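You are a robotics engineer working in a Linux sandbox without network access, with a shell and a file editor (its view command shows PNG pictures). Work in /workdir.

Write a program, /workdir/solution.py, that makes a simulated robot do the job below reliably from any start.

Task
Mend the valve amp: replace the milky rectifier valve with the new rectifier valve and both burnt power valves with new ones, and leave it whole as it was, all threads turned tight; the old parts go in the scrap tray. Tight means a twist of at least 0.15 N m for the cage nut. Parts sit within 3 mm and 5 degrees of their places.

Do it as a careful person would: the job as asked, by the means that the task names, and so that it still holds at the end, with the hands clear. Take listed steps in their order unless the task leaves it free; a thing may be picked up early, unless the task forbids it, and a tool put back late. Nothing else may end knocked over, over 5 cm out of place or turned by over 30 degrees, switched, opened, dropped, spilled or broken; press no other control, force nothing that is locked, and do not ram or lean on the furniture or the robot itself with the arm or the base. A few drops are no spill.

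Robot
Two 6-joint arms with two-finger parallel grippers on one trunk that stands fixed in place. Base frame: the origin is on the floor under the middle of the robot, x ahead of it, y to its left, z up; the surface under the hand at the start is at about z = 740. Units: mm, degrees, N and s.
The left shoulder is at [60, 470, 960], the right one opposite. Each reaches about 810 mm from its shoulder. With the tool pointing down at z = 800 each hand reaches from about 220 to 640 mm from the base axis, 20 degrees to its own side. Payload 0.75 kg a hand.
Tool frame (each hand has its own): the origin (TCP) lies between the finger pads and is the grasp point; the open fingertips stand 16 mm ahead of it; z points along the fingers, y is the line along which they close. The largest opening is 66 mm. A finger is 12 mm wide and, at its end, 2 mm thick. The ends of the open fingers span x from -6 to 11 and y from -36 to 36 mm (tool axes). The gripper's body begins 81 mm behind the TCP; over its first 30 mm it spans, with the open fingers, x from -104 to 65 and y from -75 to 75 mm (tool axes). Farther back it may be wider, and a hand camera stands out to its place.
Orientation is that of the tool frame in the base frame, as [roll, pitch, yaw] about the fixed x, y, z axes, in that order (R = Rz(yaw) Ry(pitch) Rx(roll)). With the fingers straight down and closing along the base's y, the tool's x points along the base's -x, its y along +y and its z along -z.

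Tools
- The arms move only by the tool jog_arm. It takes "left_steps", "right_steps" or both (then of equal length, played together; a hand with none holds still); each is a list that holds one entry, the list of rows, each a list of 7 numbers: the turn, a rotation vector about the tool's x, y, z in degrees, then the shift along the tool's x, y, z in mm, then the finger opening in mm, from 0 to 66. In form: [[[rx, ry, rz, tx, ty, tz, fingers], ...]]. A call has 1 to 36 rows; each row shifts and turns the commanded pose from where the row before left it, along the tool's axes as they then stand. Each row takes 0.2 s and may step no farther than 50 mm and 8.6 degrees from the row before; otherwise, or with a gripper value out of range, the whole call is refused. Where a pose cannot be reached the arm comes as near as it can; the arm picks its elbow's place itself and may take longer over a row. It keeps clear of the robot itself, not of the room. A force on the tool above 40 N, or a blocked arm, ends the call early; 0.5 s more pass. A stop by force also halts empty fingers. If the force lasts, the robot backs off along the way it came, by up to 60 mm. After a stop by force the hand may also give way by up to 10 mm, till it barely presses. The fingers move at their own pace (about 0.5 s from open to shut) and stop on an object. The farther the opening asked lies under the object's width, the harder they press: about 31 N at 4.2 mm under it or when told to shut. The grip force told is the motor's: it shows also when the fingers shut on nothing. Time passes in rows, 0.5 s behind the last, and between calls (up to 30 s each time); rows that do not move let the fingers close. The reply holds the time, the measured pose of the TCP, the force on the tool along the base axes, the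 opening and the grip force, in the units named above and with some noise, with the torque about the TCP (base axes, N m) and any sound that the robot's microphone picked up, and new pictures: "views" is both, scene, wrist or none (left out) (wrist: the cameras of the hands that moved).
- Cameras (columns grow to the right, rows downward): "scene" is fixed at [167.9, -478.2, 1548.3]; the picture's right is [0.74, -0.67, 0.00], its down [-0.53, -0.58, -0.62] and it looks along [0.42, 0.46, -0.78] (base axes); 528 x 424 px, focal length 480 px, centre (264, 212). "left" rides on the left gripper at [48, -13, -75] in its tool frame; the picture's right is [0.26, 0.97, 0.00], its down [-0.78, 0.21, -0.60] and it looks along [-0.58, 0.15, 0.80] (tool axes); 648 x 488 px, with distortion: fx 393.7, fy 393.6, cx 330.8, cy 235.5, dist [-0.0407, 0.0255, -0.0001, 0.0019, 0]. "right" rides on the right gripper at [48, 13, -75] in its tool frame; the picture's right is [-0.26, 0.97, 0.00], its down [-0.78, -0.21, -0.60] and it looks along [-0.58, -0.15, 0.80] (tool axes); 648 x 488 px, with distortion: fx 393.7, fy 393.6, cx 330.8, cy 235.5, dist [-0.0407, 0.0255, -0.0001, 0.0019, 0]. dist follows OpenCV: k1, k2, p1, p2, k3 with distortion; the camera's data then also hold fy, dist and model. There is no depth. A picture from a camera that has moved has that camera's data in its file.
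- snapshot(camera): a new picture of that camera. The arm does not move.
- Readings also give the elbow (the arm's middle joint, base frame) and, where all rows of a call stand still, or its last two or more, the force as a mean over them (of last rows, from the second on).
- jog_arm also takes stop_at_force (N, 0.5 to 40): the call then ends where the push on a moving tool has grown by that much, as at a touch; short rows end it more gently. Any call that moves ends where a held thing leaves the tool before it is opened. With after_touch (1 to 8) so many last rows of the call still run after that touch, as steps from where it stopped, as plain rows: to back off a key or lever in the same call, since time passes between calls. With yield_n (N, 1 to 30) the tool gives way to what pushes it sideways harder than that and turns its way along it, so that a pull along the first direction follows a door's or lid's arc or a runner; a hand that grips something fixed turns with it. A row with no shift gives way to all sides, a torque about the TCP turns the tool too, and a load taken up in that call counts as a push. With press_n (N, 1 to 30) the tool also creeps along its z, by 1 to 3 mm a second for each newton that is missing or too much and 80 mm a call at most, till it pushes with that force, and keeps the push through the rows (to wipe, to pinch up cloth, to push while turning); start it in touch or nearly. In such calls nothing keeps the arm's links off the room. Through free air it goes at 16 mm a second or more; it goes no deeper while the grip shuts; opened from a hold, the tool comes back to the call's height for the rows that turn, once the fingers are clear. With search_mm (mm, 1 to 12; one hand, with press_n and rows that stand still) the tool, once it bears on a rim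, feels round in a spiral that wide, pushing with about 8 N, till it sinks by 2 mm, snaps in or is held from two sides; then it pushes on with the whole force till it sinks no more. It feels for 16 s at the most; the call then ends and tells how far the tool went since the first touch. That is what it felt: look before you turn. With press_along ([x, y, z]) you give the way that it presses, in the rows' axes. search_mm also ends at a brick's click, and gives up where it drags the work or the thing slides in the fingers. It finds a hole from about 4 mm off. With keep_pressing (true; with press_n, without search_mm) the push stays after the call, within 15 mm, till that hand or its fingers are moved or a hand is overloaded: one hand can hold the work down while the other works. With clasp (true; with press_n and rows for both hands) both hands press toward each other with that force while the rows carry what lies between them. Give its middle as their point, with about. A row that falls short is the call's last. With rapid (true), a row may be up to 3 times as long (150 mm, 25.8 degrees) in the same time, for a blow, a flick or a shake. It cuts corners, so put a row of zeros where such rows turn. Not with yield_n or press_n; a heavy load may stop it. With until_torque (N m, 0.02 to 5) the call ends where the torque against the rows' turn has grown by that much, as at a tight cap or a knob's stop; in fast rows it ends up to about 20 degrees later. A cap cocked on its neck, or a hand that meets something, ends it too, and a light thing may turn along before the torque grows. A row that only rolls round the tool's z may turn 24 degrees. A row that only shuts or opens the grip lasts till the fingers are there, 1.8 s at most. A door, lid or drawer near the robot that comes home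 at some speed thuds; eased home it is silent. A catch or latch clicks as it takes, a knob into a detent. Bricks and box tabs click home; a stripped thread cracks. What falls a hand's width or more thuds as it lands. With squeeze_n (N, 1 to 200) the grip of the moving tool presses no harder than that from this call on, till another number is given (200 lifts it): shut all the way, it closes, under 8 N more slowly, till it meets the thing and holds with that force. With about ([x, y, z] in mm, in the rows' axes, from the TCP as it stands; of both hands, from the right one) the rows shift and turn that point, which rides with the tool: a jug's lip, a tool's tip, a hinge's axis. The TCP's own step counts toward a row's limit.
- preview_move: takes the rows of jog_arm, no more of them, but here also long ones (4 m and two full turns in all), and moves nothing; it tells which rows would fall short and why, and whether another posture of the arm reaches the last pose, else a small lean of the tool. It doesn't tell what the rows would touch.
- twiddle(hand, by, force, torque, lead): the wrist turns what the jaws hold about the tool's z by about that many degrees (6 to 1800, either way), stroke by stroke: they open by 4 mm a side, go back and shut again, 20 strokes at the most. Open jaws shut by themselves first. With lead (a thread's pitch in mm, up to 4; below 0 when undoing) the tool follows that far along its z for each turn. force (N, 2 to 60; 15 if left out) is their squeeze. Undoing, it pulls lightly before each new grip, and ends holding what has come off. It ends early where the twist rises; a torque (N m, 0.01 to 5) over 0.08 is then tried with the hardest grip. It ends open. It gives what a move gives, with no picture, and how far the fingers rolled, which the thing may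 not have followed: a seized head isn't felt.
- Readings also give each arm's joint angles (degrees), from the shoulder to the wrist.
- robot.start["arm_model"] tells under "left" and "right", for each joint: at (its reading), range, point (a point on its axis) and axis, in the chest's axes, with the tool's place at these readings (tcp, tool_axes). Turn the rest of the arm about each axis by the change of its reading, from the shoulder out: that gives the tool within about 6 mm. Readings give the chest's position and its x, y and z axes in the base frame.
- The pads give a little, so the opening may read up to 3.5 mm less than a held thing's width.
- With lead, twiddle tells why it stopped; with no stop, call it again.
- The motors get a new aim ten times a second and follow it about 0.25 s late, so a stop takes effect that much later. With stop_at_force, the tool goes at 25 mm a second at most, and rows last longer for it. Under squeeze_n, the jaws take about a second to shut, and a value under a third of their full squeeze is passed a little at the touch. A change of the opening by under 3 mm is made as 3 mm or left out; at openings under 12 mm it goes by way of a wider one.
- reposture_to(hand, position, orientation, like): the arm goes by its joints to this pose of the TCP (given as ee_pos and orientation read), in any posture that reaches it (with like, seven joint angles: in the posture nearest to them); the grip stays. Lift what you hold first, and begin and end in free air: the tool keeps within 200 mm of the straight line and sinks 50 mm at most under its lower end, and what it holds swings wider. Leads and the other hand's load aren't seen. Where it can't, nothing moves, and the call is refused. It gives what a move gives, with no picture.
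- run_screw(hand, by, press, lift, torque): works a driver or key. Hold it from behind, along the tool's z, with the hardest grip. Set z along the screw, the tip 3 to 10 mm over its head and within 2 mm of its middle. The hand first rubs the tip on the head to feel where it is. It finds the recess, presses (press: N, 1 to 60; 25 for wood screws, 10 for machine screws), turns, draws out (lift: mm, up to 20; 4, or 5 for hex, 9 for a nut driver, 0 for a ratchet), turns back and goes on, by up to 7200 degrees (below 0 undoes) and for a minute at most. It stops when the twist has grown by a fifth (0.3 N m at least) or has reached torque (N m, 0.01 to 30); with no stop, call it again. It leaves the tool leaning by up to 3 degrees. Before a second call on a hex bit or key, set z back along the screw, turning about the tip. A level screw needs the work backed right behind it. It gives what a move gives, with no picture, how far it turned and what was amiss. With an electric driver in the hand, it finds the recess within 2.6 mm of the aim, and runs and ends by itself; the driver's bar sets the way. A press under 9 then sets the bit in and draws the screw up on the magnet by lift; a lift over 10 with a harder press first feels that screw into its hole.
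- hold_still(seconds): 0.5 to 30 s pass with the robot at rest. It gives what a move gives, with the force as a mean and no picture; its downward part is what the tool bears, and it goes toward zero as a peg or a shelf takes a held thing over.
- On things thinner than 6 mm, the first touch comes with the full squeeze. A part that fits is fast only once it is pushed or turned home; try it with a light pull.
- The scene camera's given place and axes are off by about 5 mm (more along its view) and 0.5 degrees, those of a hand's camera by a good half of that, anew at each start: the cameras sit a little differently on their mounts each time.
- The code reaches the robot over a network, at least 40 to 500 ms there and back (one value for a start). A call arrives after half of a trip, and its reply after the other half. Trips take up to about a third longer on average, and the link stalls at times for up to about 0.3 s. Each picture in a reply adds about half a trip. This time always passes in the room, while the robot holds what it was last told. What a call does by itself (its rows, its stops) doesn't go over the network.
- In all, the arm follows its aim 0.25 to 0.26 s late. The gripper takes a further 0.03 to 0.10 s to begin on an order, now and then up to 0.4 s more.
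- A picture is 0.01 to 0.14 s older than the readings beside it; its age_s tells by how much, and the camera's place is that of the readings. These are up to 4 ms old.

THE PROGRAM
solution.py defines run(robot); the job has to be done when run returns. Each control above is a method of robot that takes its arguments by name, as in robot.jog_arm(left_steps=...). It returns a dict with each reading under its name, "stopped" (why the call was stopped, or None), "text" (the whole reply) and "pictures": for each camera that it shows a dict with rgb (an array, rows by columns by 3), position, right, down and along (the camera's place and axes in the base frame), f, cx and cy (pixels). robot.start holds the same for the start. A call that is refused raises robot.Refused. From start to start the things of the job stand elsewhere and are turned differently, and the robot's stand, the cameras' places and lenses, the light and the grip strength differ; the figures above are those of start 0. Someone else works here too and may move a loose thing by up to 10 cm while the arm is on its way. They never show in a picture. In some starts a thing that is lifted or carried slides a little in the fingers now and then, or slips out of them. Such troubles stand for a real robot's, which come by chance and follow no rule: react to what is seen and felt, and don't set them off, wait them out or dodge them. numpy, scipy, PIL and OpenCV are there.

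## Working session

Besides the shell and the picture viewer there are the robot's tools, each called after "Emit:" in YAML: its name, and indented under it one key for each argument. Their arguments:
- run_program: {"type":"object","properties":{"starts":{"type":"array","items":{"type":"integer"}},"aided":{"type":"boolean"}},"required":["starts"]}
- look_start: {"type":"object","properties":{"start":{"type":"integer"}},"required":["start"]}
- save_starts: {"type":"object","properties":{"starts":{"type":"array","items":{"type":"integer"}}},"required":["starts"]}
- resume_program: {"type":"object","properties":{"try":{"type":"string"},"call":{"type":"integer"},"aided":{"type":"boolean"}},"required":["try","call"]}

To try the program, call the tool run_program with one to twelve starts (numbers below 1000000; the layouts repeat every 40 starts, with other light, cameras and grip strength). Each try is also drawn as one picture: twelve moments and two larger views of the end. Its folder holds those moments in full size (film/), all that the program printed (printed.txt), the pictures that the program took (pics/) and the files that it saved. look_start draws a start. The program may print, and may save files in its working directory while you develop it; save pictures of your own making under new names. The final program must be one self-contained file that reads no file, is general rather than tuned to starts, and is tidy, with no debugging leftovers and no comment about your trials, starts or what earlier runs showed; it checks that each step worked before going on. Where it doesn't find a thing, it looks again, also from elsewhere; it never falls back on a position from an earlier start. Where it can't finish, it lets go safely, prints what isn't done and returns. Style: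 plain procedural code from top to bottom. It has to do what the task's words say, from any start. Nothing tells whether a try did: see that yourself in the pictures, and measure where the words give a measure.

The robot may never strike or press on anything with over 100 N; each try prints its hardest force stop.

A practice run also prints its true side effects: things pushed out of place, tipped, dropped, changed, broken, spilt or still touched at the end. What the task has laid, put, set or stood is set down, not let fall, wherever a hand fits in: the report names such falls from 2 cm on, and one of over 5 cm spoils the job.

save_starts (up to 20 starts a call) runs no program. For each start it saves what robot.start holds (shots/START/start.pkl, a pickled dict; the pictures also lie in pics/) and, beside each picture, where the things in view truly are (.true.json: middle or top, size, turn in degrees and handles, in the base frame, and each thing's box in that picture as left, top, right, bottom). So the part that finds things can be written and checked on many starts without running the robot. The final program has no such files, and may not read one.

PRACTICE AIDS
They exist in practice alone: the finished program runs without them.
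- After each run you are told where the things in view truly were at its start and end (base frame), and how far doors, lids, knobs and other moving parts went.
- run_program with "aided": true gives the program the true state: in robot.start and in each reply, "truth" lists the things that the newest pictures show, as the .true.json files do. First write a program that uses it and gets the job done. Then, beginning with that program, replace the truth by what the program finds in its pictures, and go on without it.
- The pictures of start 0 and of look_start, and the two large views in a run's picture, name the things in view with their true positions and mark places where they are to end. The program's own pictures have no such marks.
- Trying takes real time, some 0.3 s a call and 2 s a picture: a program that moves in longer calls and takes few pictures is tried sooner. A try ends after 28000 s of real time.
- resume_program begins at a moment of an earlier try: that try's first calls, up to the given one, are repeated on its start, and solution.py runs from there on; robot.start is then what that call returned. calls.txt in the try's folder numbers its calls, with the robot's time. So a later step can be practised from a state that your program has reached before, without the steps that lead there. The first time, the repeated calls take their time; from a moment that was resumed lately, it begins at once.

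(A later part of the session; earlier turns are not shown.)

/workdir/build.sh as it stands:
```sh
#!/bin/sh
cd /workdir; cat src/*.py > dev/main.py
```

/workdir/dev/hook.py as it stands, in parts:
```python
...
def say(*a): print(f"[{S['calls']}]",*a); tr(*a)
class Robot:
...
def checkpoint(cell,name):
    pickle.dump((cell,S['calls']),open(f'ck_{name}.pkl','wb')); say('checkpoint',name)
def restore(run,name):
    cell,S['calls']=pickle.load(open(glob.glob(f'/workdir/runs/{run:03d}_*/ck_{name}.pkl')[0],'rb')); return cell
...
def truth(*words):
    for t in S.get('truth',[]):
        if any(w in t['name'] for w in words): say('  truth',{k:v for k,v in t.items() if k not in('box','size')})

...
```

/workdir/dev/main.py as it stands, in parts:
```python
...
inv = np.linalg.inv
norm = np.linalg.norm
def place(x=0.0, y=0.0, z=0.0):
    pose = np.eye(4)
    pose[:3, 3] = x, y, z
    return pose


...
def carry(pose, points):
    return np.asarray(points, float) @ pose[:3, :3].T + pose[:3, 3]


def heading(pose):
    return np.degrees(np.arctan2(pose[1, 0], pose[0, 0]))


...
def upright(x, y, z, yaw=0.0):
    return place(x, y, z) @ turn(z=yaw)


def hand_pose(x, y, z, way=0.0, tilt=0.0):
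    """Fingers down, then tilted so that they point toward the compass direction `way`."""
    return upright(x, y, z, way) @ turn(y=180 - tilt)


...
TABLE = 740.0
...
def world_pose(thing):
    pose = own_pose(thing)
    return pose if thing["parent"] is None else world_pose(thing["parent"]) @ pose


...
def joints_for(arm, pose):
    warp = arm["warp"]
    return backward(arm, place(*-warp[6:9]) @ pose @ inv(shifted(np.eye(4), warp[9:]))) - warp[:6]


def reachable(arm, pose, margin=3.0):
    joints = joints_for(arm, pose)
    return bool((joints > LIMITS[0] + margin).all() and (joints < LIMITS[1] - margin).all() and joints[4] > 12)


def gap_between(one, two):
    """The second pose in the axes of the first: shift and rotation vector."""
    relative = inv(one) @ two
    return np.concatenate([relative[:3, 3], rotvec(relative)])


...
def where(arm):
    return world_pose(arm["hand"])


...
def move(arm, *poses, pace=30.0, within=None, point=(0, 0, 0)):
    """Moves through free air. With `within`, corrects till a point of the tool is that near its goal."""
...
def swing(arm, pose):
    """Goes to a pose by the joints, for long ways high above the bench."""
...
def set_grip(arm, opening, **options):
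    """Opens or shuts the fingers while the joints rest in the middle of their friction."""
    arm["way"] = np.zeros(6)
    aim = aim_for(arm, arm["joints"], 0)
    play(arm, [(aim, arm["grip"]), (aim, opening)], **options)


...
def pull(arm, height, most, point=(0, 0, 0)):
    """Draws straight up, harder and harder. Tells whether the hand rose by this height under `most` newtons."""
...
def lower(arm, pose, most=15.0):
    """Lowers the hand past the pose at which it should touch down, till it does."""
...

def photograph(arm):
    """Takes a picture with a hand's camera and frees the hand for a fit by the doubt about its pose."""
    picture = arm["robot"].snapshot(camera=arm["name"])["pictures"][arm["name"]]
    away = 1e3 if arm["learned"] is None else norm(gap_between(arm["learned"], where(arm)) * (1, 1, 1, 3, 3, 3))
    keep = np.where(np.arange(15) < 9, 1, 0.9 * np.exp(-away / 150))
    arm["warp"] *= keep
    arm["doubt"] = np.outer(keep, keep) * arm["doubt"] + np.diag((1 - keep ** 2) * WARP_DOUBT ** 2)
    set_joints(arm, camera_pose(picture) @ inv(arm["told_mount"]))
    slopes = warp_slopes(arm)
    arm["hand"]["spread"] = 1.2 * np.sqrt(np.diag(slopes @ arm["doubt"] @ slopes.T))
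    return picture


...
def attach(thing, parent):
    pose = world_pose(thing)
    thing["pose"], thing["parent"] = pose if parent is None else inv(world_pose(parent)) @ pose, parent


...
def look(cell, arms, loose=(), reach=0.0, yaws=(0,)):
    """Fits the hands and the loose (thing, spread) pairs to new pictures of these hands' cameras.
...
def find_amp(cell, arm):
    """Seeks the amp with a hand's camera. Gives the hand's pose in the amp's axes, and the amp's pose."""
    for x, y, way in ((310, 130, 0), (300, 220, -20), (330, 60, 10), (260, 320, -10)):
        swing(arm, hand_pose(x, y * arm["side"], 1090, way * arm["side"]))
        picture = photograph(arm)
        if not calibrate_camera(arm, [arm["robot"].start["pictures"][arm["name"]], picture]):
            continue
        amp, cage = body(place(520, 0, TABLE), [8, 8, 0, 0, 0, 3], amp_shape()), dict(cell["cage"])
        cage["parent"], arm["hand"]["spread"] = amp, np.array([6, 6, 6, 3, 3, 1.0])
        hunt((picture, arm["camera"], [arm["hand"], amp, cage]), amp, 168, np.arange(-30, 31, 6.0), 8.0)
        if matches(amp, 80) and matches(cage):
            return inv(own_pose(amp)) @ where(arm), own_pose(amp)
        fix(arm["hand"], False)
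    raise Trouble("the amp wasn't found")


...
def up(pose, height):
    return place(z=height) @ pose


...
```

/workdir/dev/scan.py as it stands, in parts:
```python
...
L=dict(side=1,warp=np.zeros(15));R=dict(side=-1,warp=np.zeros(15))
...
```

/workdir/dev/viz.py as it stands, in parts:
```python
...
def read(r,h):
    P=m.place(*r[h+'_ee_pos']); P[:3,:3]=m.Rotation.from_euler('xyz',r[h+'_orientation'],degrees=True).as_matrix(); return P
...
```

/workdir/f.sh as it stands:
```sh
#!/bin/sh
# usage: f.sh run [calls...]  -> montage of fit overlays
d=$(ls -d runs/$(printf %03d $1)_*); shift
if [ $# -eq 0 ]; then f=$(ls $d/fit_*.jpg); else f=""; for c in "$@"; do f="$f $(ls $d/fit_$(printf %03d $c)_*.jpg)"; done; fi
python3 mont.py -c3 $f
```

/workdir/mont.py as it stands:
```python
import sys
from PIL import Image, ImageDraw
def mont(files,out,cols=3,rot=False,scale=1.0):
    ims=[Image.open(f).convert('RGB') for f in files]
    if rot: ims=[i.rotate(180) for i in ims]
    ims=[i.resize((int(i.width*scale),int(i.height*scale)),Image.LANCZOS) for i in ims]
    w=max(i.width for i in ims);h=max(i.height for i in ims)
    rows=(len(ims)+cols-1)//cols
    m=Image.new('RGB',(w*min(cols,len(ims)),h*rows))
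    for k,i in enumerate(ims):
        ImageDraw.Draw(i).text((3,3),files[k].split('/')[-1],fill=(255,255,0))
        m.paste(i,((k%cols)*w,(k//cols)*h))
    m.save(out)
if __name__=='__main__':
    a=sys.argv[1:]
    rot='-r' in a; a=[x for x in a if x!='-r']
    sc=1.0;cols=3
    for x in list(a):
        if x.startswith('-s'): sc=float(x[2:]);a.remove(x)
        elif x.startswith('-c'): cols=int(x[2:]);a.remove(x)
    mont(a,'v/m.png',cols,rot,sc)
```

View /workdir/runs/017_start0/film.png

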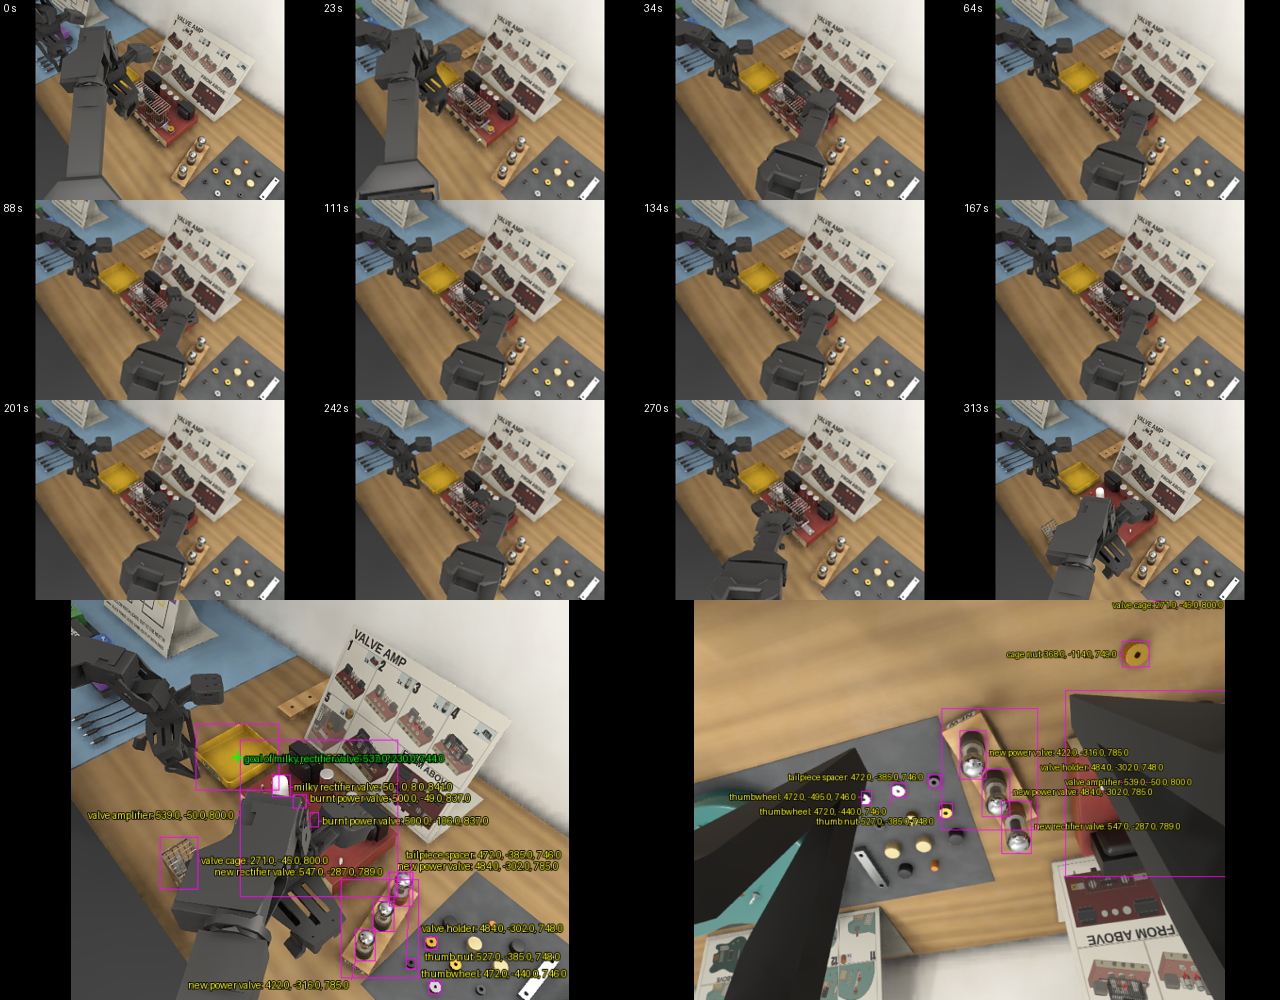

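View /workdir/v/m.png

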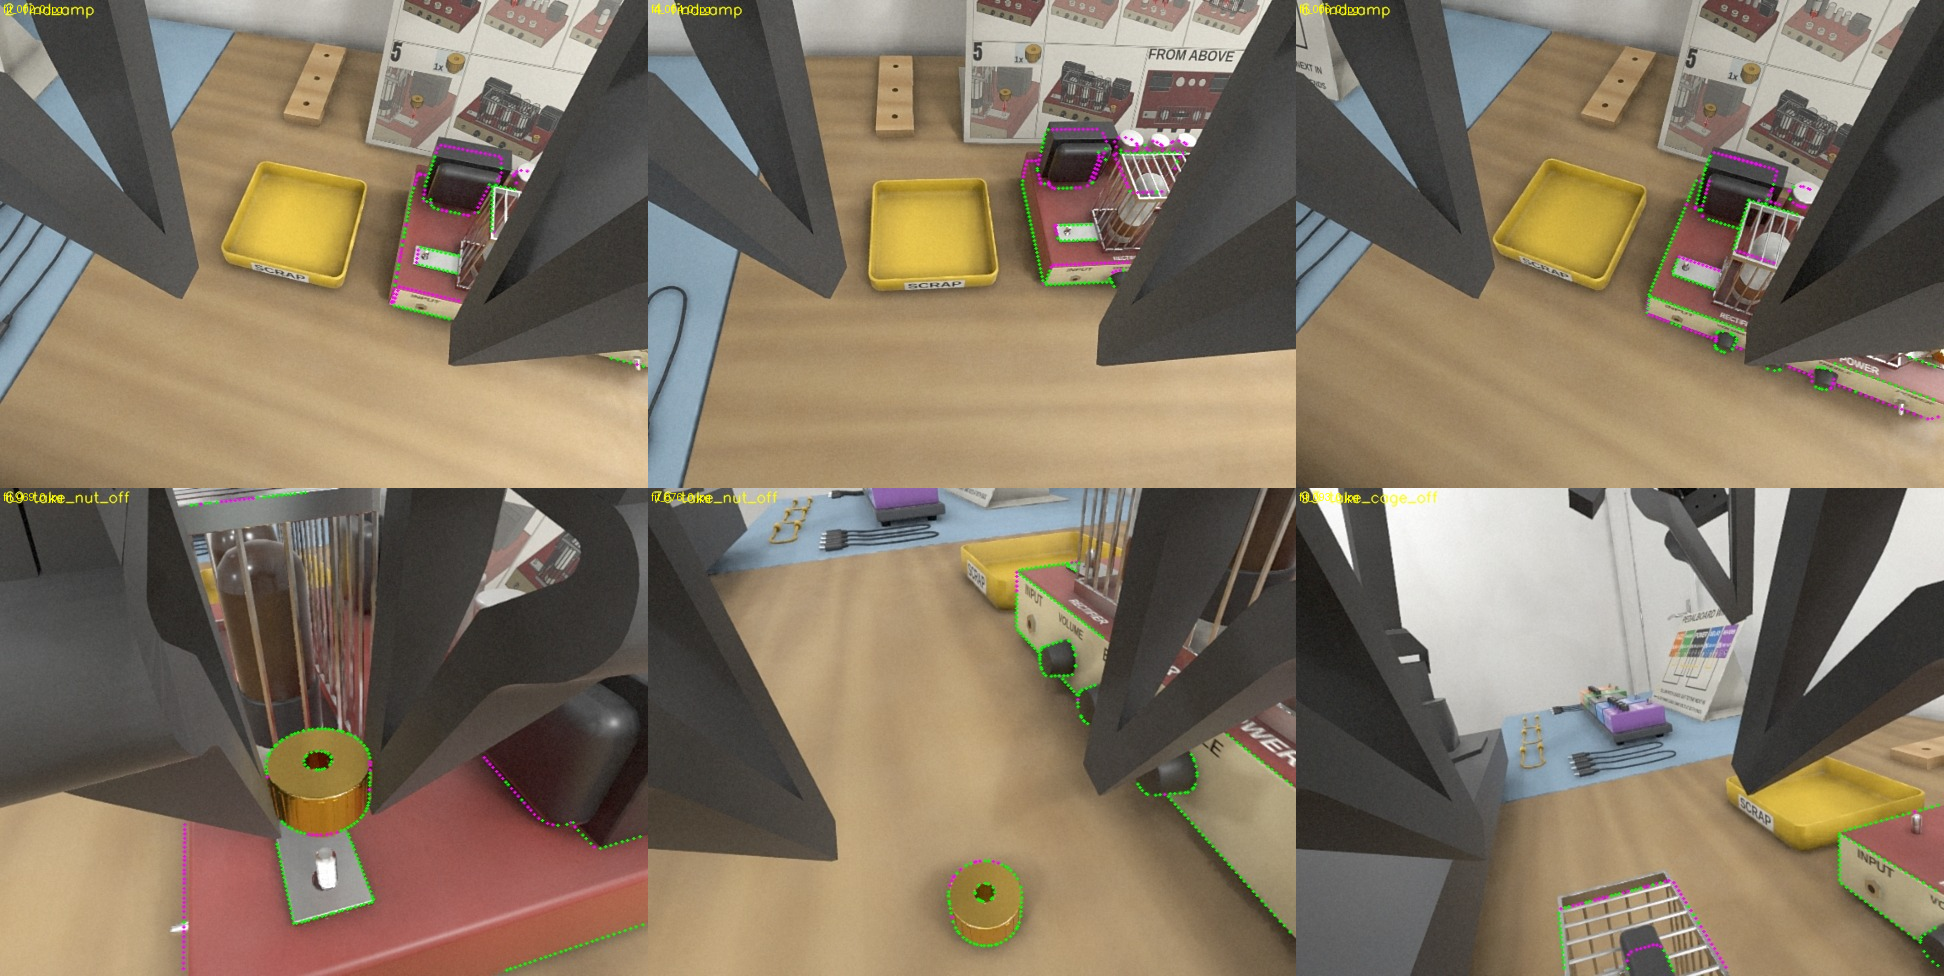

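```bash
cd /workdir
python3 - <<'E'
s=open('src/e_look.py').read()
s=s.replace('''def photograph(arm):''','''def facing(arm, target, way, tilt, distance):
    """The hand's pose at which its camera sees the target between the fingertips, from this far."""
    pose, eye = hand_pose(0, 0, 0, way, tilt), arm["told_mount"][:3, 3]
    sight = ((0, 0, 10) - eye) / norm((0, 0, 10) - eye)
    return place(*target - carry(pose, eye + distance * sight)) @ pose


def photograph(arm):''')
s=s.replace('''    for x, y, way in ((310, 130, 0), (300, 220, -20), (330, 60, 10), (260, 320, -10)):
        swing(arm, hand_pose(x, y * arm["side"], 1090, way * arm["side"]))''','''    for y, way in ((0, 30), (-90, 25), (90, 30), (0, 45)):
        swing(arm, facing(arm, (520, y, TABLE + 40), -way * arm["side"], 8, 450))''')
open('src/e_look.py','w').write(s)
E
./build.sh; cat dev/scan.py
cat > solution.py <<'E'
import sys; sys.path.insert(0,'/workdir/dev')
import hook; from hook import say,checkpoint,rel,truth
from main import *
def run(robot):
    robot=hook.Robot(robot)
    cell=hook.restore(17,'cageoff'); A=cell['amp']['pose']; R=cell['right']; L=cell['left']
    v=cell['old'][0]; P=world_pose(v)
    move(R,facing(R,carry(A,(0,20,90)),50,30,260)); look(cell,[R])
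    move(L,facing(L,carry(A,(0,20,90)),-50,20,300)); look(cell,[L])
    grip=P@hand_pose(0,0,62,-50,42)@place(-3.5,0,-8)
    move(L,grip@place(z=-70)); look(cell,[L])
    move(L,grip@place(z=-35),within=2); look(cell,[L])
    set_grip(L,52)
    move(L,grip,pace=10,within=1.2); look(cell,[L,R])
    checkpoint(cell,'atvalve')
    set_grip(L,0); say(L['gap'])
    ok=pull(L,14,28,(3.5,0,8)); say(ok,gap_between(grip,where(L)))
    if not ok: return
    attach(v,L['hand']); v['pose']=inv(grip)@P
    move(L,up(grip,45),pace=8); look(cell,[L,R],[(v,(2,2,3,2,2,0))])
    checkpoint(cell,'pulled')
    move(L,up(grip,100),pace=15)
    move(R,facing(R,carry(A,(0,57,110)),50,50,200)); look(cell,[R],[(v,(2,2,3,2,2,0))])
    checkpoint(cell,'high')
E
python3 - <<'E'
import sys; sys.path.insert(0,'dev')
from main import *
import pickle,hook
cell=hook.restore(17,'cageoff'); A=cell['amp']['pose']; R=cell['right']; L=cell['left']
print(A[:3,3],heading(A))
P=world_pose(cell['old'][0]); grip=P@hand_pose(0,0,62,-50,42)@place(-3.5,0,-8)
for a,p in [(R,facing(R,carry(A,(0,20,90)),50,30,260)),(L,facing(L,carry(A,(0,20,90)),-50,20,300)),(L,grip@place(z=-70)),(L,grip),(L,up(grip,100)),(R,facing(R,carry(A,(0,57,110)),50,50,200)),(L,facing(L,(520,0,780),-30,8,450)),(R,facing(R,(520,0,780),30,8,450))]:
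    print(p[:3,3],joints_for(a,p),reachable(a,p))
E
```

```text
from main import *
from data import load_pic
np.set_printoptions(precision=0,suppress=True,linewidth=200)
L=dict(side=1,warp=np.zeros(15));R=dict(side=-1,warp=np.zeros(15))
for tilt,way in ((48,-70),(48,-80),(45,-60),(52,-75)):
    print(tilt,way,*[joints_for(L,hand_pose(501,y,z,way,tilt)) for y in (7,-107) for z in (858,930)])
for way in (180,-90,90,0,150,-150):
    print('tray',way,*[joints_for(L,hand_pose(537,y,z,way,-42)) for y in (190,270) for z in (765,880)])
print('cage',*[joints_for(R,hand_pose(x,-50,z,90,40)) for x in (501,290) for z in (861,915,1025)])
print('ins',*[joints_for(R,hand_pose(501,y,z,90,32)) for y in (7,-107) for z in (858,930)])
print('pick',*[joints_for(R,hand_pose(x,y,805,w,32)) for x,y in ((350,-250),(620,-320)) for w in (65,115)])
ims=[]
for i in (2,10,25,33):
    p=load_pic(f'../shots/{i}/pics/000_scene.png')
    X,Y=np.meshgrid(np.arange(850,100,-1.5),np.arange(500,-560,-1.5),indexing='ij')
    im=cv2.remap(p['rgb'][...,::-1],project(p,carry(inv(camera_pose(p)),np.dstack([X,Y,X*0+740]))).astype('float32'),None,1).copy()
    for x in range(200,850,100): cv2.line(im,(0,int((850-x)/1.5)),(800,int((850-x)/1.5)),(0,255,0),1);cv2.putText(im,str(x),(0,int((850-x)/1.5)),0,.4,(0,0,255))
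    for y in range(-500,500,100): cv2.line(im,(int((500-y)/1.5),0),(int((500-y)/1.5),600),(0,255,0),1);cv2.putText(im,str(y),(int((500-y)/1.5),10),0,.4,(0,0,255))
    ims.append(im)
import viz;viz.sheet(ims,2)
[509.3 -53.9 740. ] 1.068489999211524
[ 401.3 -131.   918.9] [ 43.9  10.7 108.9   8.3  30.5  -6.8] True
[388.4  69.7 970.2] [-53.6  20.3  82.8   5.8  56.   -1.9] True
[475.6  40.5 918.3] [-47.9  28.7  87.7   0.6  20.9   6.3] True
[506.4   5.1 866.3] [-48.2  41.6  75.2   0.9  20.4   5.8] True
[506.4   5.1 966.3] [-48.2  34.7  67.6   2.4  34.9   4.2] True
[430.  -70.5 874. ] [  46.6   22.6  111.5  173.4    5.  -169.8] False
[ 311.6   68.8 1067.8] [-62.3  19.9  62.8   9.   89.6 -30. ] True
[ 311.4  -70.  1064.9] [59.8 17.7 64.9  0.3 90.7 31.6] True
```

```bash
cd /workdir; sed -i 's/(0,57,110)),50,50,200/(0,57,110)),50,38,200/' solution.py; python3 - <<'E'
import sys; sys.path.insert(0,'dev')
from main import *
import pickle,hook
cell=hook.restore(17,'cageoff'); A=cell['amp']['pose']; R=cell['right']; L=cell['left']
for w,t in((50,38),(75,50),(20,50)):
    p=facing(R,carry(A,(0,57,110)),w,t,200);print(rel(cell,p)[:3],joints_for(R,p),reachable(R,p))
E
```

```text
Traceback (most recent call last):
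  File "<stdin>", line 6, in <module>
NameError: name 'rel' is not defined
```

Emit:
resume_program:
  try: "017_start0"
  call: 95
  aided: true

```text
start 0: the program ran to its end; ended at 353 s after 24 calls; force stops 0; side effects: va dead0 is still touched; picture: runs/018_start0/film.png
truly, at the start (base frame, mm): valve cage middle [501.0, -50.0, 854.0], turned -90.0 degrees; new rectifier valve middle [547.0, -287.0, 789.0], turned -77.0 degrees; new power valve middle [484.0, -302.0, 785.0], turned -77.0 degrees; new power valve middle [422.0, -316.0, 785.0], turned -77.0 degrees; cage nut middle [501.0, -174.0, 806.0], turned -90.0 degrees; milky rectifier valve middle [501.0, 7.0, 841.0], turned -90.0 degrees; burnt power valve middle [501.0, -50.0, 837.0], turned -90.0 degrees; burnt power valve middle [501.0, -107.0, 837.0], turned -90.0 degrees; scrap tray top [537.0, 230.0, 744.0], turned -90.0 degrees; valve holder middle [484.0, -302.0, 748.0], turned -77.0 degrees; valve amplifier middle [540.0, -50.0, 800.0], turned -90.0 degrees
truly, at the end (base frame, mm): valve cage middle [271.0, -45.0, 800.0], turned -91.0 degrees; new rectifier valve middle [547.0, -287.0, 789.0], turned -77.0 degrees; new power valve middle [484.0, -302.0, 785.0], turned -77.0 degrees; new power valve middle [422.0, -316.0, 785.0], turned -77.0 degrees; cage nut middle [368.0, -114.0, 749.0], turned -87.0 degrees; milky rectifier valve middle [502.0, 10.0, 938.0], turned -90.0 degrees; burnt power valve middle [500.0, -49.0, 837.0], turned -90.0 degrees; burnt power valve middle [500.0, -106.0, 837.0], turned -90.0 degrees; scrap tray top [537.0, 230.0, 744.0], turned -90.0 degrees; valve amplifier middle [539.0, -50.0, 800.0], turned -90.0 degrees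; valve holder middle [484.0, -302.0, 748.0], turned -77.0 degrees; scrap tray middle [537.0, 230.0, 755.0], turned -90.0 degrees; leaflet middle [795.0, -37.0, 873.0], turned -92.0 degrees; tailpiece spacer middle [472.0, -385.0, 746.0], turned -90.0 degrees; thumb nut middle [527.0, -385.0, 748.0], turned -90.0 degrees; tone knob middle [582.0, -385.0, 750.0], turned -90.0 degrees
[109] checkpoint atvalve
[110] 30.4
[113] True [-15.   -0.7  -7.9  -0.3  -1.8  -0.2]
[116] look failed in run
[116] checkpoint pulled
[119] look failed in run
[119] checkpoint high
```

```bash
cd /workdir; cat runs/018_start0/trace.txt | cut -c1-190; ./f.sh 18 97 99 101 109 116 119 && python3 mont.py -c3 $(ls runs/018_start0/fit_{097,099,101,109,116,119}*.jpg)
```

```text
[96 316s] jog_arm r 11  [ 393.8 -127.9  920.1] F [-2.1 -1.7  0.5] T [-0.06, 0.05, 0.03] gap 66.1 0.0  
[97 316s] LOOK run ok amp 0.83/346 r[ 0.1 -0.2 -1.   0.1  0.1 -0. ] 1.6s
[98 319s] jog_arm l 6  [385.4  59.3 967. ] F [-1.9  2.8 -0.4] T [0.02, -0.07, 0.04] gap 66.1 0.2  
[99 319s] LOOK run ok amp 0.57/369 l[-1.3  0.1  0.7  0.   0.6 -0.3] 1.6s
[100 322s] jog_arm l 6  [459.8  28.3 914.3] F [-0.4  0.1  0.9] T [0.09, 0.07, -0.02] gap 66.1 0.1  
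[101 322s] LOOK run ok amp 0.63/254 l[-0.5  0.4  7.  -0.2  0.7 -0.5] 1.5s
[102 325s] jog_arm l 3  [472.   11.7 894.7] F [-2.7  3.1  0.5] T [0.07, 0.08, 0.0] gap 66.1 0.1  
[103 325s] LOOK run ok amp 0.49/187 l[ 0.7  0.6 -0.3  0.   0.1 -0.1] 1.3s
[104 328s] jog_arm l 4  [471.1  11.3 893.7] F [ 2.  -2.6  0.2] T [0.1, 0.05, 0.0] gap 52.1 0.1  
[105 330s] jog_arm l 6  [485.2  -5.8 864.7] F [-3.7  3.8  0.3] T [-0.08, 0.01, 0.0] gap 52.1 0.1  
[106 331s] jog_arm l 3  [486.5  -6.6 867.3] F [-0.8  1.2 -1.5] T [-0.04, -0.01, 0.04] gap 52.1 0.1  
[107 333s] jog_arm l 3  [487.   -5.8 867.6] F [ 2.7 -3.2 -1. ] T [0.07, 0.05, 0.02] gap 52.1 0.0  
[109 333s] LOOK run ok amp 0.70/497 l[ 0.9  0.9  0.3  0.1 -0.1 -0. ] r[-0.6 -0.7  1.2  0.1 -0.   0.1] 2.9s
[109 333s] checkpoint atvalve
[110 337s] jog_arm l 4  [485.7  -6.8 867. ] F [-1.7  0.8  4.2] T [-0.14, -0.03, -0.03] gap 30.4 31.2  
[110 337s] 30.4
[111 339s] jog_arm l 7  [486.9  -8.2 872. ] F [-1.6  1.7 -4.5] T [0.15, 0.16, 0.01] gap 30.1 30.6  {'heard': 'pop'}
[112 342s] jog_arm l 7  [487.3  -9.2 874.8] F [-1.4  1.3 -3.1] T [-0.01, 0.03, 0.02] gap 30.4 31.0  
[113 344s] jog_arm l 7  [488.4 -10.4 882.8] F [-0.3 -0.1 -2.8] T [-0.05, -0.08, 0.0] gap 30.4 30.6  
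[113 344s] True [-15.   -0.7  -7.9  -0.3  -1.8  -0.2]
[114 346s] jog_arm l 6  [487.2  -3.5 904.8] F [-0.3  0.2 -2.8] T [-0.04, -0.11, -0.03] gap 30.4 30.8  
[116 346s] LOOK run FAILED amp 0.70/492 l[ 1.6  0.7 -0.6 -0.  -0.1 -0. ] r[ 0.3 -0.3  0.9 -0.   0.1  0. ] old0 0.48/217 d[-0. -0.  0. -0.  0. -0.] 3.1s
[116 346s] checkpoint pulled
[117 351s] jog_arm l 7  [490.  -4. 962.] F [ 0.5  0.6 -3.3] T [-0.1, -0.04, -0.02] gap 30.4 30.8  
[118 352s] jog_arm r 5  [430.4 -67.  899.5] F [-2.5 -2.6  0.6] T [-0.02, 0.06, 0.0] gap 66.1 0.2  
[119 352s] LOOK run FAILED amp 0.69/246 r[-0.5  0.6 -0.4 -0.  -0.1  0. ] old0 0.51/98 d[-0. -0.  0. -0.  0. -0.] 1.5s
[119 352s] checkpoint high
```

View /workdir/v/m.png

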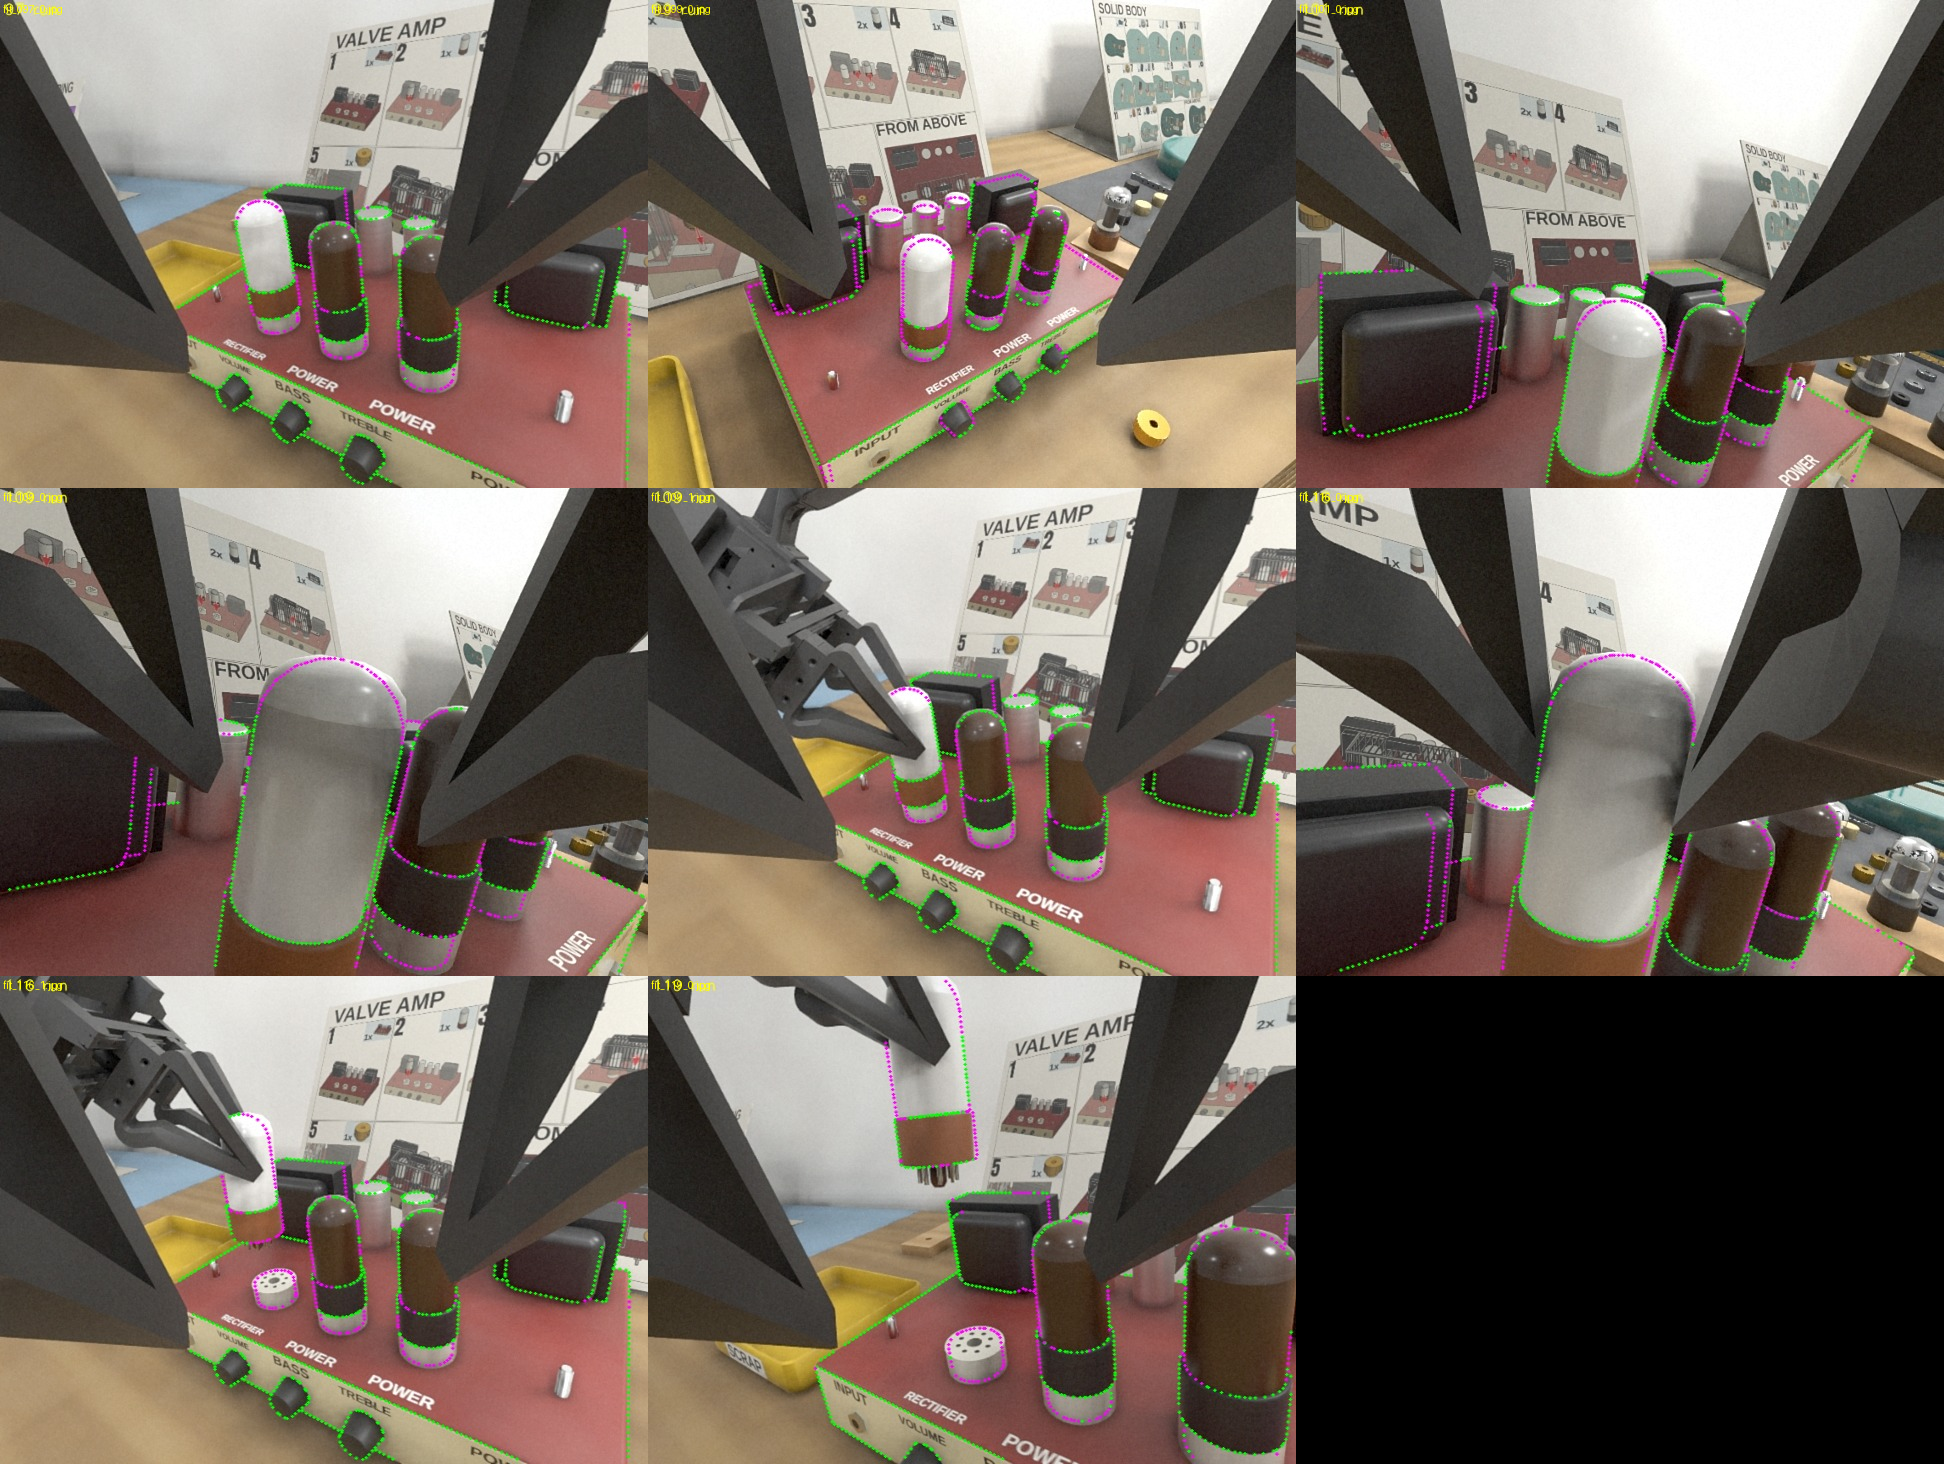

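```bash
cd /workdir; ls runs/018_start0/pics | tail -8; python3 - <<'E'
import cv2,glob,numpy as np
f=sorted(glob.glob('runs/018_start0/pics/*right.png'))[-1]
im=cv2.imread(f)[::-1,::-1]
a=cv2.resize(im[150:240,235:345],None,fx=6,fy=6,interpolation=cv2.INTER_CUBIC)
b=cv2.resize(im[335:425,275:385],None,fx=6,fy=6,interpolation=cv2.INTER_CUBIC)
cv2.imwrite('v/m.png',np.hstack([a,b]))
E
```

```text
140_right.json
140_right.png
147_left.json
147_left.png
148_right.json
148_right.png
151_right.json
151_right.png
```

View /workdir/v/m.png

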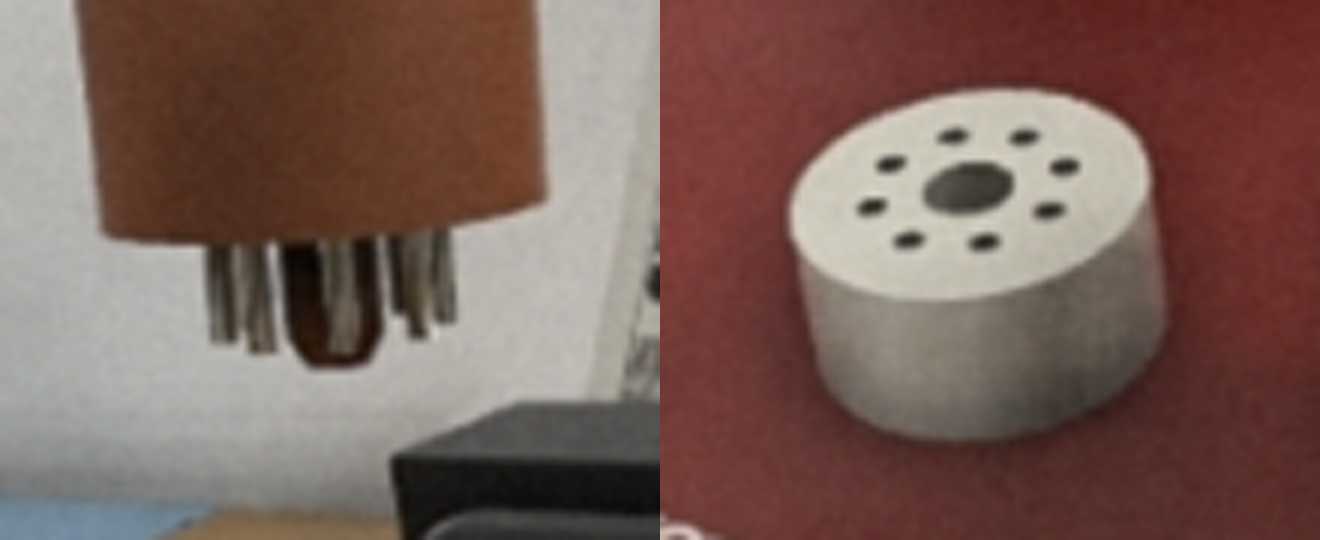

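```bash
cd /workdir
python3 - <<'E'
import sys; sys.path.insert(0,'dev')
from main import *
import pickle,hook
from hook import rel
np.set_printoptions(precision=0)
cell=hook.restore(18,'high'); A=cell['amp']['pose']; R=cell['right']; L=cell['left']
print(L['warp'],R['warp'])
L['warp']*=0
for tilt in (-48,-40):
  for way in (180,-150,150,120,90,-90,-120,0):
    print(tilt,way,*[joints_for(L,hand_pose(520,y,z,way,tilt)) for y in (190,270) for z in (765,880)])
for y in (7,-50,-107):
  for t in (30,35,42,50): print(y,t,*[joints_for(L,hand_pose(501,y,z,-52,t)@place(-3.5,0,-8)) for z in (858,930)])
E
```

```text
[ 2.  1. -2. -5.  4. -0.  6. -1. -2. -0.  0.  1. -0.  0. -0.] [ 2. -1.  1. -5. -0.  0. 20. -5. -3.  0. -0. -0.  0.  0. -0.]
-48 180 [-42.  42. 103.  97.  30.  51.] [-42.  26. 103.  71.  32.  81.] [-33.  37. 115. 120.  28.  33.] [-33.  19. 115.  84.  24.  73.]
-48 -150 [-47.  50.  84.  63.  54.  60.] [-47.  36.  84.  56.  61.  74.] [-40.  43. 100.  74.  46.  51.] [-40.  28. 100.  62.  52.  70.]
-48 150 [-32.  39. 110. 175.  17.   3.] [-32.  22. 110. 101.   1.  77.] [ -21.   36.  119. -162.   23.  -10.] [ -21.   17.  119. -117.    8.  -57.]
-48 120 [ -21.   41.  104. -102.   28.  -49.] [-21.  25. 104. -73.  29. -82.] [-10.  39. 109. -96.  35. -44.] [-10.  22. 110. -73.  36. -73.]
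-48 90 [-16.  49.  86. -65.  52. -60.] [-16.  35.  86. -57.  58. -74.] [ -6.  47.  91. -62.  57. -53.] [ -6.  33.  91. -55.  64. -67.]
-48 -90 [-43.  84.  11.  37. 116.  54.] [-43.  74.  11.  41. 124.  62.] [-37.  68.  45.  37.  99.  48.] [-37.  57.  45.  38. 108.  55.]
-48 -120 [-47.  64.  54.  46.  83.  59.] [-47.  52.  54.  45.  91.  67.] [-40.  53.  77.  51.  71.  53.] [-40.  40.  77.  48.  79.  63.]
-48 0 [-25.  84.  11. -23. 128. -32.] [-25.  74.  11. -27. 137. -37.] [-18.  84.  11. -18. 130. -24.] [-18.  74.  11. -21. 139. -29.]
-40 180 [-40.  41.  99.  74.  26.  74.] [-40.  26.  98.  49.  33. 103.] [-31.  36. 111.  97.  20.  58.] [-31.  19. 110.  54.  24. 104.]
-40 -150 [-45.  48.  83.  53.  51.  70.] [-45.  35.  82.  46.  60.  83.] [-37.  41.  98.  63.  42.  64.] [-37.  27.  97.  50.  51.  82.]
-40 150 [-32.  38. 106. 162.   4.  16.] [-32.  23. 104.   5.  13. 174.] [ -21.   34.  114. -146.   10.  -27.] [ -21.   17.  113.  -30.   11. -144.]
-40 120 [-23.  40. 100. -77.  23. -74.] [ -23.   26.   99.  -49.   31. -105.] [-13.  37. 107. -79.  29. -63.] [-13.  22. 106. -54.  36. -92.]
-40 90 [-18.  47.  85. -55.  49. -70.] [-18.  34.  83. -46.  58. -84.] [ -9.  45.  90. -53.  52. -62.] [ -9.  31.  89. -46.  62. -75.]
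-40 -90 [-42.  83.  11.  31. 112.  54.] [-42.  72.  11.  34. 121.  60.] [-36.  62.  53.  32.  91.  47.] [-36.  52.  51.  32. 101.  54.]
-40 -120 [-45.  60.  57.  39.  78.  61.] [-45.  49.  56.  38.  88.  69.] [-38.  50.  78.  44.  66.  58.] [-38.  38.  77.  41.  76.  68.]
-40 0 [-25.  82.  11. -19. 122. -30.] [-25.  72.  11. -22. 131. -35.] [-19.  83.  11. -14. 124. -23.] [-19.  72.  11. -17. 134. -26.]
7 30 [-45.  45.  63.  -5.  42.   9.] [-45.  41.  56.  -4.  53.   8.]
7 35 [-45.  42.  70.  -7.  33.  12.] [-45.  37.  64.  -6.  44.  10.]
7 42 [-45.  40.  78. -13.  21.  18.] [-45.  34.  73.  -9.  31.  13.]
7 50 [-45.  38.  85. -39.   9.  44.] [-45.  31.  82. -19.  18.  23.]
-50 30 [-49.  56.  40.  -2.  53.   3.] [-49.  56.  27.  -1.  67.   3.]
-50 35 [-49.  52.  51.  -2.  42.   4.] [-49.  49.  43.  -2.  53.   3.]
-50 42 [-49.  48.  62.  -4.  28.   6.] [-49.  43.  56.  -3.  38.   5.]
-50 50 [-49.  46.  71. -10.  14.  11.] [-49.  40.  67.  -6.  23.   7.]
-107 30 [-53.  71.  11.   0.  67.  -1.] [-53.  65.  11.   0.  74.  -1.]
-107 35 [-53.  72.  11.   0.  62.  -1.] [-53.  66.  11.   0.  68.  -1.]
-107 42 [-53.  61.  36.   1.  41.  -1.] [-53.  61.  22.   1.  55.  -1.]
-107 50 [-53.  56.  51.   1.  23.  -2.] [-53.  51.  46.   1.  33.  -1.]
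```

```bash
cd /workdir; cat > solution.py <<'E'
import sys; sys.path.insert(0,'/workdir/dev')
import hook; from hook import say,checkpoint,rel,truth
from main import *
def run(robot):
    robot=hook.Robot(robot)
    cell=hook.restore(18,'high'); A=cell['amp']['pose']; R=cell['right']; L=cell['left']
    T=A@upright(36,280,0,0)
    for i,(off,tilt) in enumerate(((36,42),(0,42),(-36,49))):
        v=cell['old'][i]
        if i:
            P=world_pose(v); grip=P@hand_pose(0,0,58,-52,tilt)@place(-3.5,0,-8)
            swing(L,up(grip,90)@place(z=-90)); look(cell,[L])
            move(L,grip@place(z=-70)); look(cell,[L])
            set_grip(L,50)
            move(L,grip@place(z=-25),grip,pace=10,within=1.5)
            set_grip(L,0); say(L['gap'])
            ok=pull(L,14,28,(3.5,0,8)); say(ok,gap_between(grip,where(L)))
            if not ok: return
            attach(v,L['hand']); v['pose']=inv(grip)@P
            move(L,up(grip,50),pace=10); look(cell,[L,R],[(v,(2,2,3,2,2,0))])
        lay=T@hand_pose(0,off,0,180,-40)
        mid=carry(lay@v['pose'],(0,0,45)); low=carry(lay@v['pose'],(0,0,12))
        lay=place(*(carry(T,(0,off,0))-mid)[:2],TABLE+4+17.5-low[2])@lay
        here=where(L); move(L,place(*(lay[:2,3]-here[:2,3]),0)@here)
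        swing(L,up(lay,110))
        move(L,up(lay,15),pace=15,within=3)
        say(lower(L,lay),gap_between(lay,where(L)))
        set_grip(L,L['gap']+9)
        attach(v,None)
        move(L,up(lay,60),pace=15); set_grip(L,66)
        move(L,up(lay,130)); look(cell,[L]); truth('valve')
        swing(L,facing(L,carry(T,(0,-60,0)),-30,0,300)); look(cell,[L])
        cell['parts']=[p for p in cell['parts'] if p is not v]
    checkpoint(cell,'oldout')
    move(L,facing(L,carry(A,(0,0,70)),-50,15,230)); look(cell,[L])
    move(L,facing(L,carry(A,(0,57,70)),-30,25,170)); look(cell,[L])
    move(L,facing(L,carry(A,(0,0,70)),-50,15,400)); look(cell,[L])
    move(R,facing(R,carry(A,(0,-60,70)),45,10,220)); look(cell,[R])
    H=A@place(-17,-252,45)
    for w,t,d in ((50,10,330),(60,28,220),(10,10,250),(100,20,250)):
        move(R,facing(R,H[:3,3],w,t,d)); look(cell,[R])
    checkpoint(cell,'seen')
E
```

```text
(no output)
```

Emit:
resume_program:
  try: "018_start0"
  call: 119
  aided: true

```text
start 0: the program ran to its end; ended at 579 s after 106 calls; force stops 1, the hardest at 40 N; side effects: va scrap was pushed out of place; picture: runs/019_start0/film.png
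truly, at the start (base frame, mm): valve cage middle [501.0, -50.0, 854.0], turned -90.0 degrees; new rectifier valve middle [547.0, -287.0, 789.0], turned -77.0 degrees; new power valve middle [484.0, -302.0, 785.0], turned -77.0 degrees; new power valve middle [422.0, -316.0, 785.0], turned -77.0 degrees; cage nut middle [501.0, -174.0, 806.0], turned -90.0 degrees; milky rectifier valve middle [501.0, 7.0, 841.0], turned -90.0 degrees; burnt power valve middle [501.0, -50.0, 837.0], turned -90.0 degrees; burnt power valve middle [501.0, -107.0, 837.0], turned -90.0 degrees; scrap tray top [537.0, 230.0, 744.0], turned -90.0 degrees; valve holder middle [484.0, -302.0, 748.0], turned -77.0 degrees; valve amplifier middle [540.0, -50.0, 800.0], turned -90.0 degrees
truly, at the end (base frame, mm): valve cage middle [271.0, -45.0, 800.0], turned -91.0 degrees; new rectifier valve middle [547.0, -287.0, 789.0], turned -77.0 degrees; new power valve middle [484.0, -302.0, 785.0], turned -77.0 degrees; new power valve middle [422.0, -316.0, 785.0], turned -77.0 degrees; cage nut middle [368.0, -114.0, 749.0], turned -87.0 degrees; milky rectifier valve middle [517.0, 323.0, 761.0], turned 81.0 degrees; burnt power valve middle [525.0, 287.0, 759.0], turned 84.0 degrees; burnt power valve middle [500.0, -107.0, 837.0], turned -90.0 degrees; scrap tray top [528.0, 300.0, 744.0], turned -92.0 degrees; thumbwheel middle [472.0, -440.0, 746.0], turned -90.0 degrees; tailpiece spacer middle [472.0, -385.0, 746.0], turned -90.0 degrees; thumb nut middle [527.0, -385.0, 748.0], turned -90.0 degrees; tone knob middle [582.0, -385.0, 750.0], turned -90.0 degrees; valve holder middle [484.0, -302.0, 748.0], turned -77.0 degrees; tailpiece middle [617.0, -550.0, 748.0], turned -90.0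 degrees; valve amplifier middle [539.0, -50.0, 800.0], turned -90.0 degrees
ower valve', 'centre': [484.0, -302.0, 785.0], 'yaw': -77.0, 'tilt': 0, 'foot_top_z': [744.0, 826.0]}
[156]   truth {'name': 'new power valve', 'centre': [422.0, -316.0, 785.0], 'yaw': -77.0, 'tilt': 0, 'foot_top_z': [744.0, 826.0]}
[156]   truth {'name': 'milky rectifier valve', 'centre': [528.0, 273.0, 761.0], 'yaw': 80.0, 'tilt': 92, 'foot_top_z': [735.0, 786.0]}
[156]   truth {'name': 'burnt power valve', 'centre': [535.0, 230.0, 759.0], 'yaw': 85.0, 'tilt': 92, 'foot_top_z': [736.0, 783.0]}
[156]   truth {'name': 'burnt power valve', 'centre': [500.0, -106.0, 837.0], 'yaw': -90.0, 'tilt': 0, 'foot_top_z': [796.0, 878.0]}
[156]   truth {'name': 'valve amplifier', 'centre': [539.0, -50.0, 800.0], 'yaw': -90.0, 'tilt': 0, 'foot_top_z': [740.0, 860.0]}
[156]   truth {'name': 'valve holder', 'centre': [484.0, -302.0, 748.0], 'yaw': -77.0, 'tilt': 0, 'foot_top_z': [740.0, 756.0]}
[156]   truth {'name': 'valve block', 'centre': [817.0, 280.0, 748.0], 'yaw': -90.0, 'tilt': 0, 'foot_top_z': [740.0, 756.0]}
[172] 49.7
[184] True [-38.2   7.1 -57.6   0.3  -4.8   0.8]
[187] look failed in run
[202] False [ 0.8 27.8 13.6  6.5 -1.2  0.2]
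[207]   truth {'name': 'valve cage', 'centre': [271.0, -45.0, 800.0], 'yaw': -91.0, 'tilt': 0, 'foot_top_z': [740.0, 860.0]}
[207]   truth {'name': 'new rectifier valve', 'centre': [547.0, -287.0, 789.0], 'yaw': -77.0, 'tilt': 0, 'foot_top_z': [744.0, 834.0]}
[207]   truth {'name': 'new power valve', 'centre': [484.0, -302.0, 785.0], 'yaw': -77.0, 'tilt': 0, 'foot_top_z': [744.0, 826.0]}
[207]   truth {'name': 'new power valve', 'centre': [422.0, -316.0, 785.0], 'yaw': -77.0, 'tilt': 0, 'foot_top_z': [744.0, 826.0]}
[207]   truth {'name': 'milky rectifier valve', 'centre': [517.0, 323.0, 761.0], 'yaw': 81.0, 'tilt': 92, 'foot_top_z': [739.0, 783.0]}
[207]   truth {'name': 'burnt power valve', 'centre': [525.0, 287.0, 759.0], 'yaw': 84.0, 'tilt': 94, 'foot_top_z': [736.0, 783.0]}
[207]   truth {'name': 'burnt power valve', 'centre': [500.0, -107.0, 837.0], 'yaw': -90.0, 'tilt': 0, 'foot_top_z': [796.0, 878.0]}
[207]   truth {'name': 'valve amplifier', 'centre': [539.0, -50.0, 800.0], 'yaw': -90.0, 'tilt': 0, 'foot_top_z': [740.0, 860.0]}
[207]   truth {'name': 'valve holder', 'centre': [484.0, -302.0, 748.0], 'yaw': -77.0, 'tilt': 0, 'foot_top_z': [740.0, 756.0]}
[207]   truth {'name': 'valve block', 'centre': [817.0, 280.0, 748.0], 'yaw': -90.0, 'tilt': 0, 'foot_top_z': [740.0, 756.0]}
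[209] checkpoint oldout
[225] checkpoint seen
```

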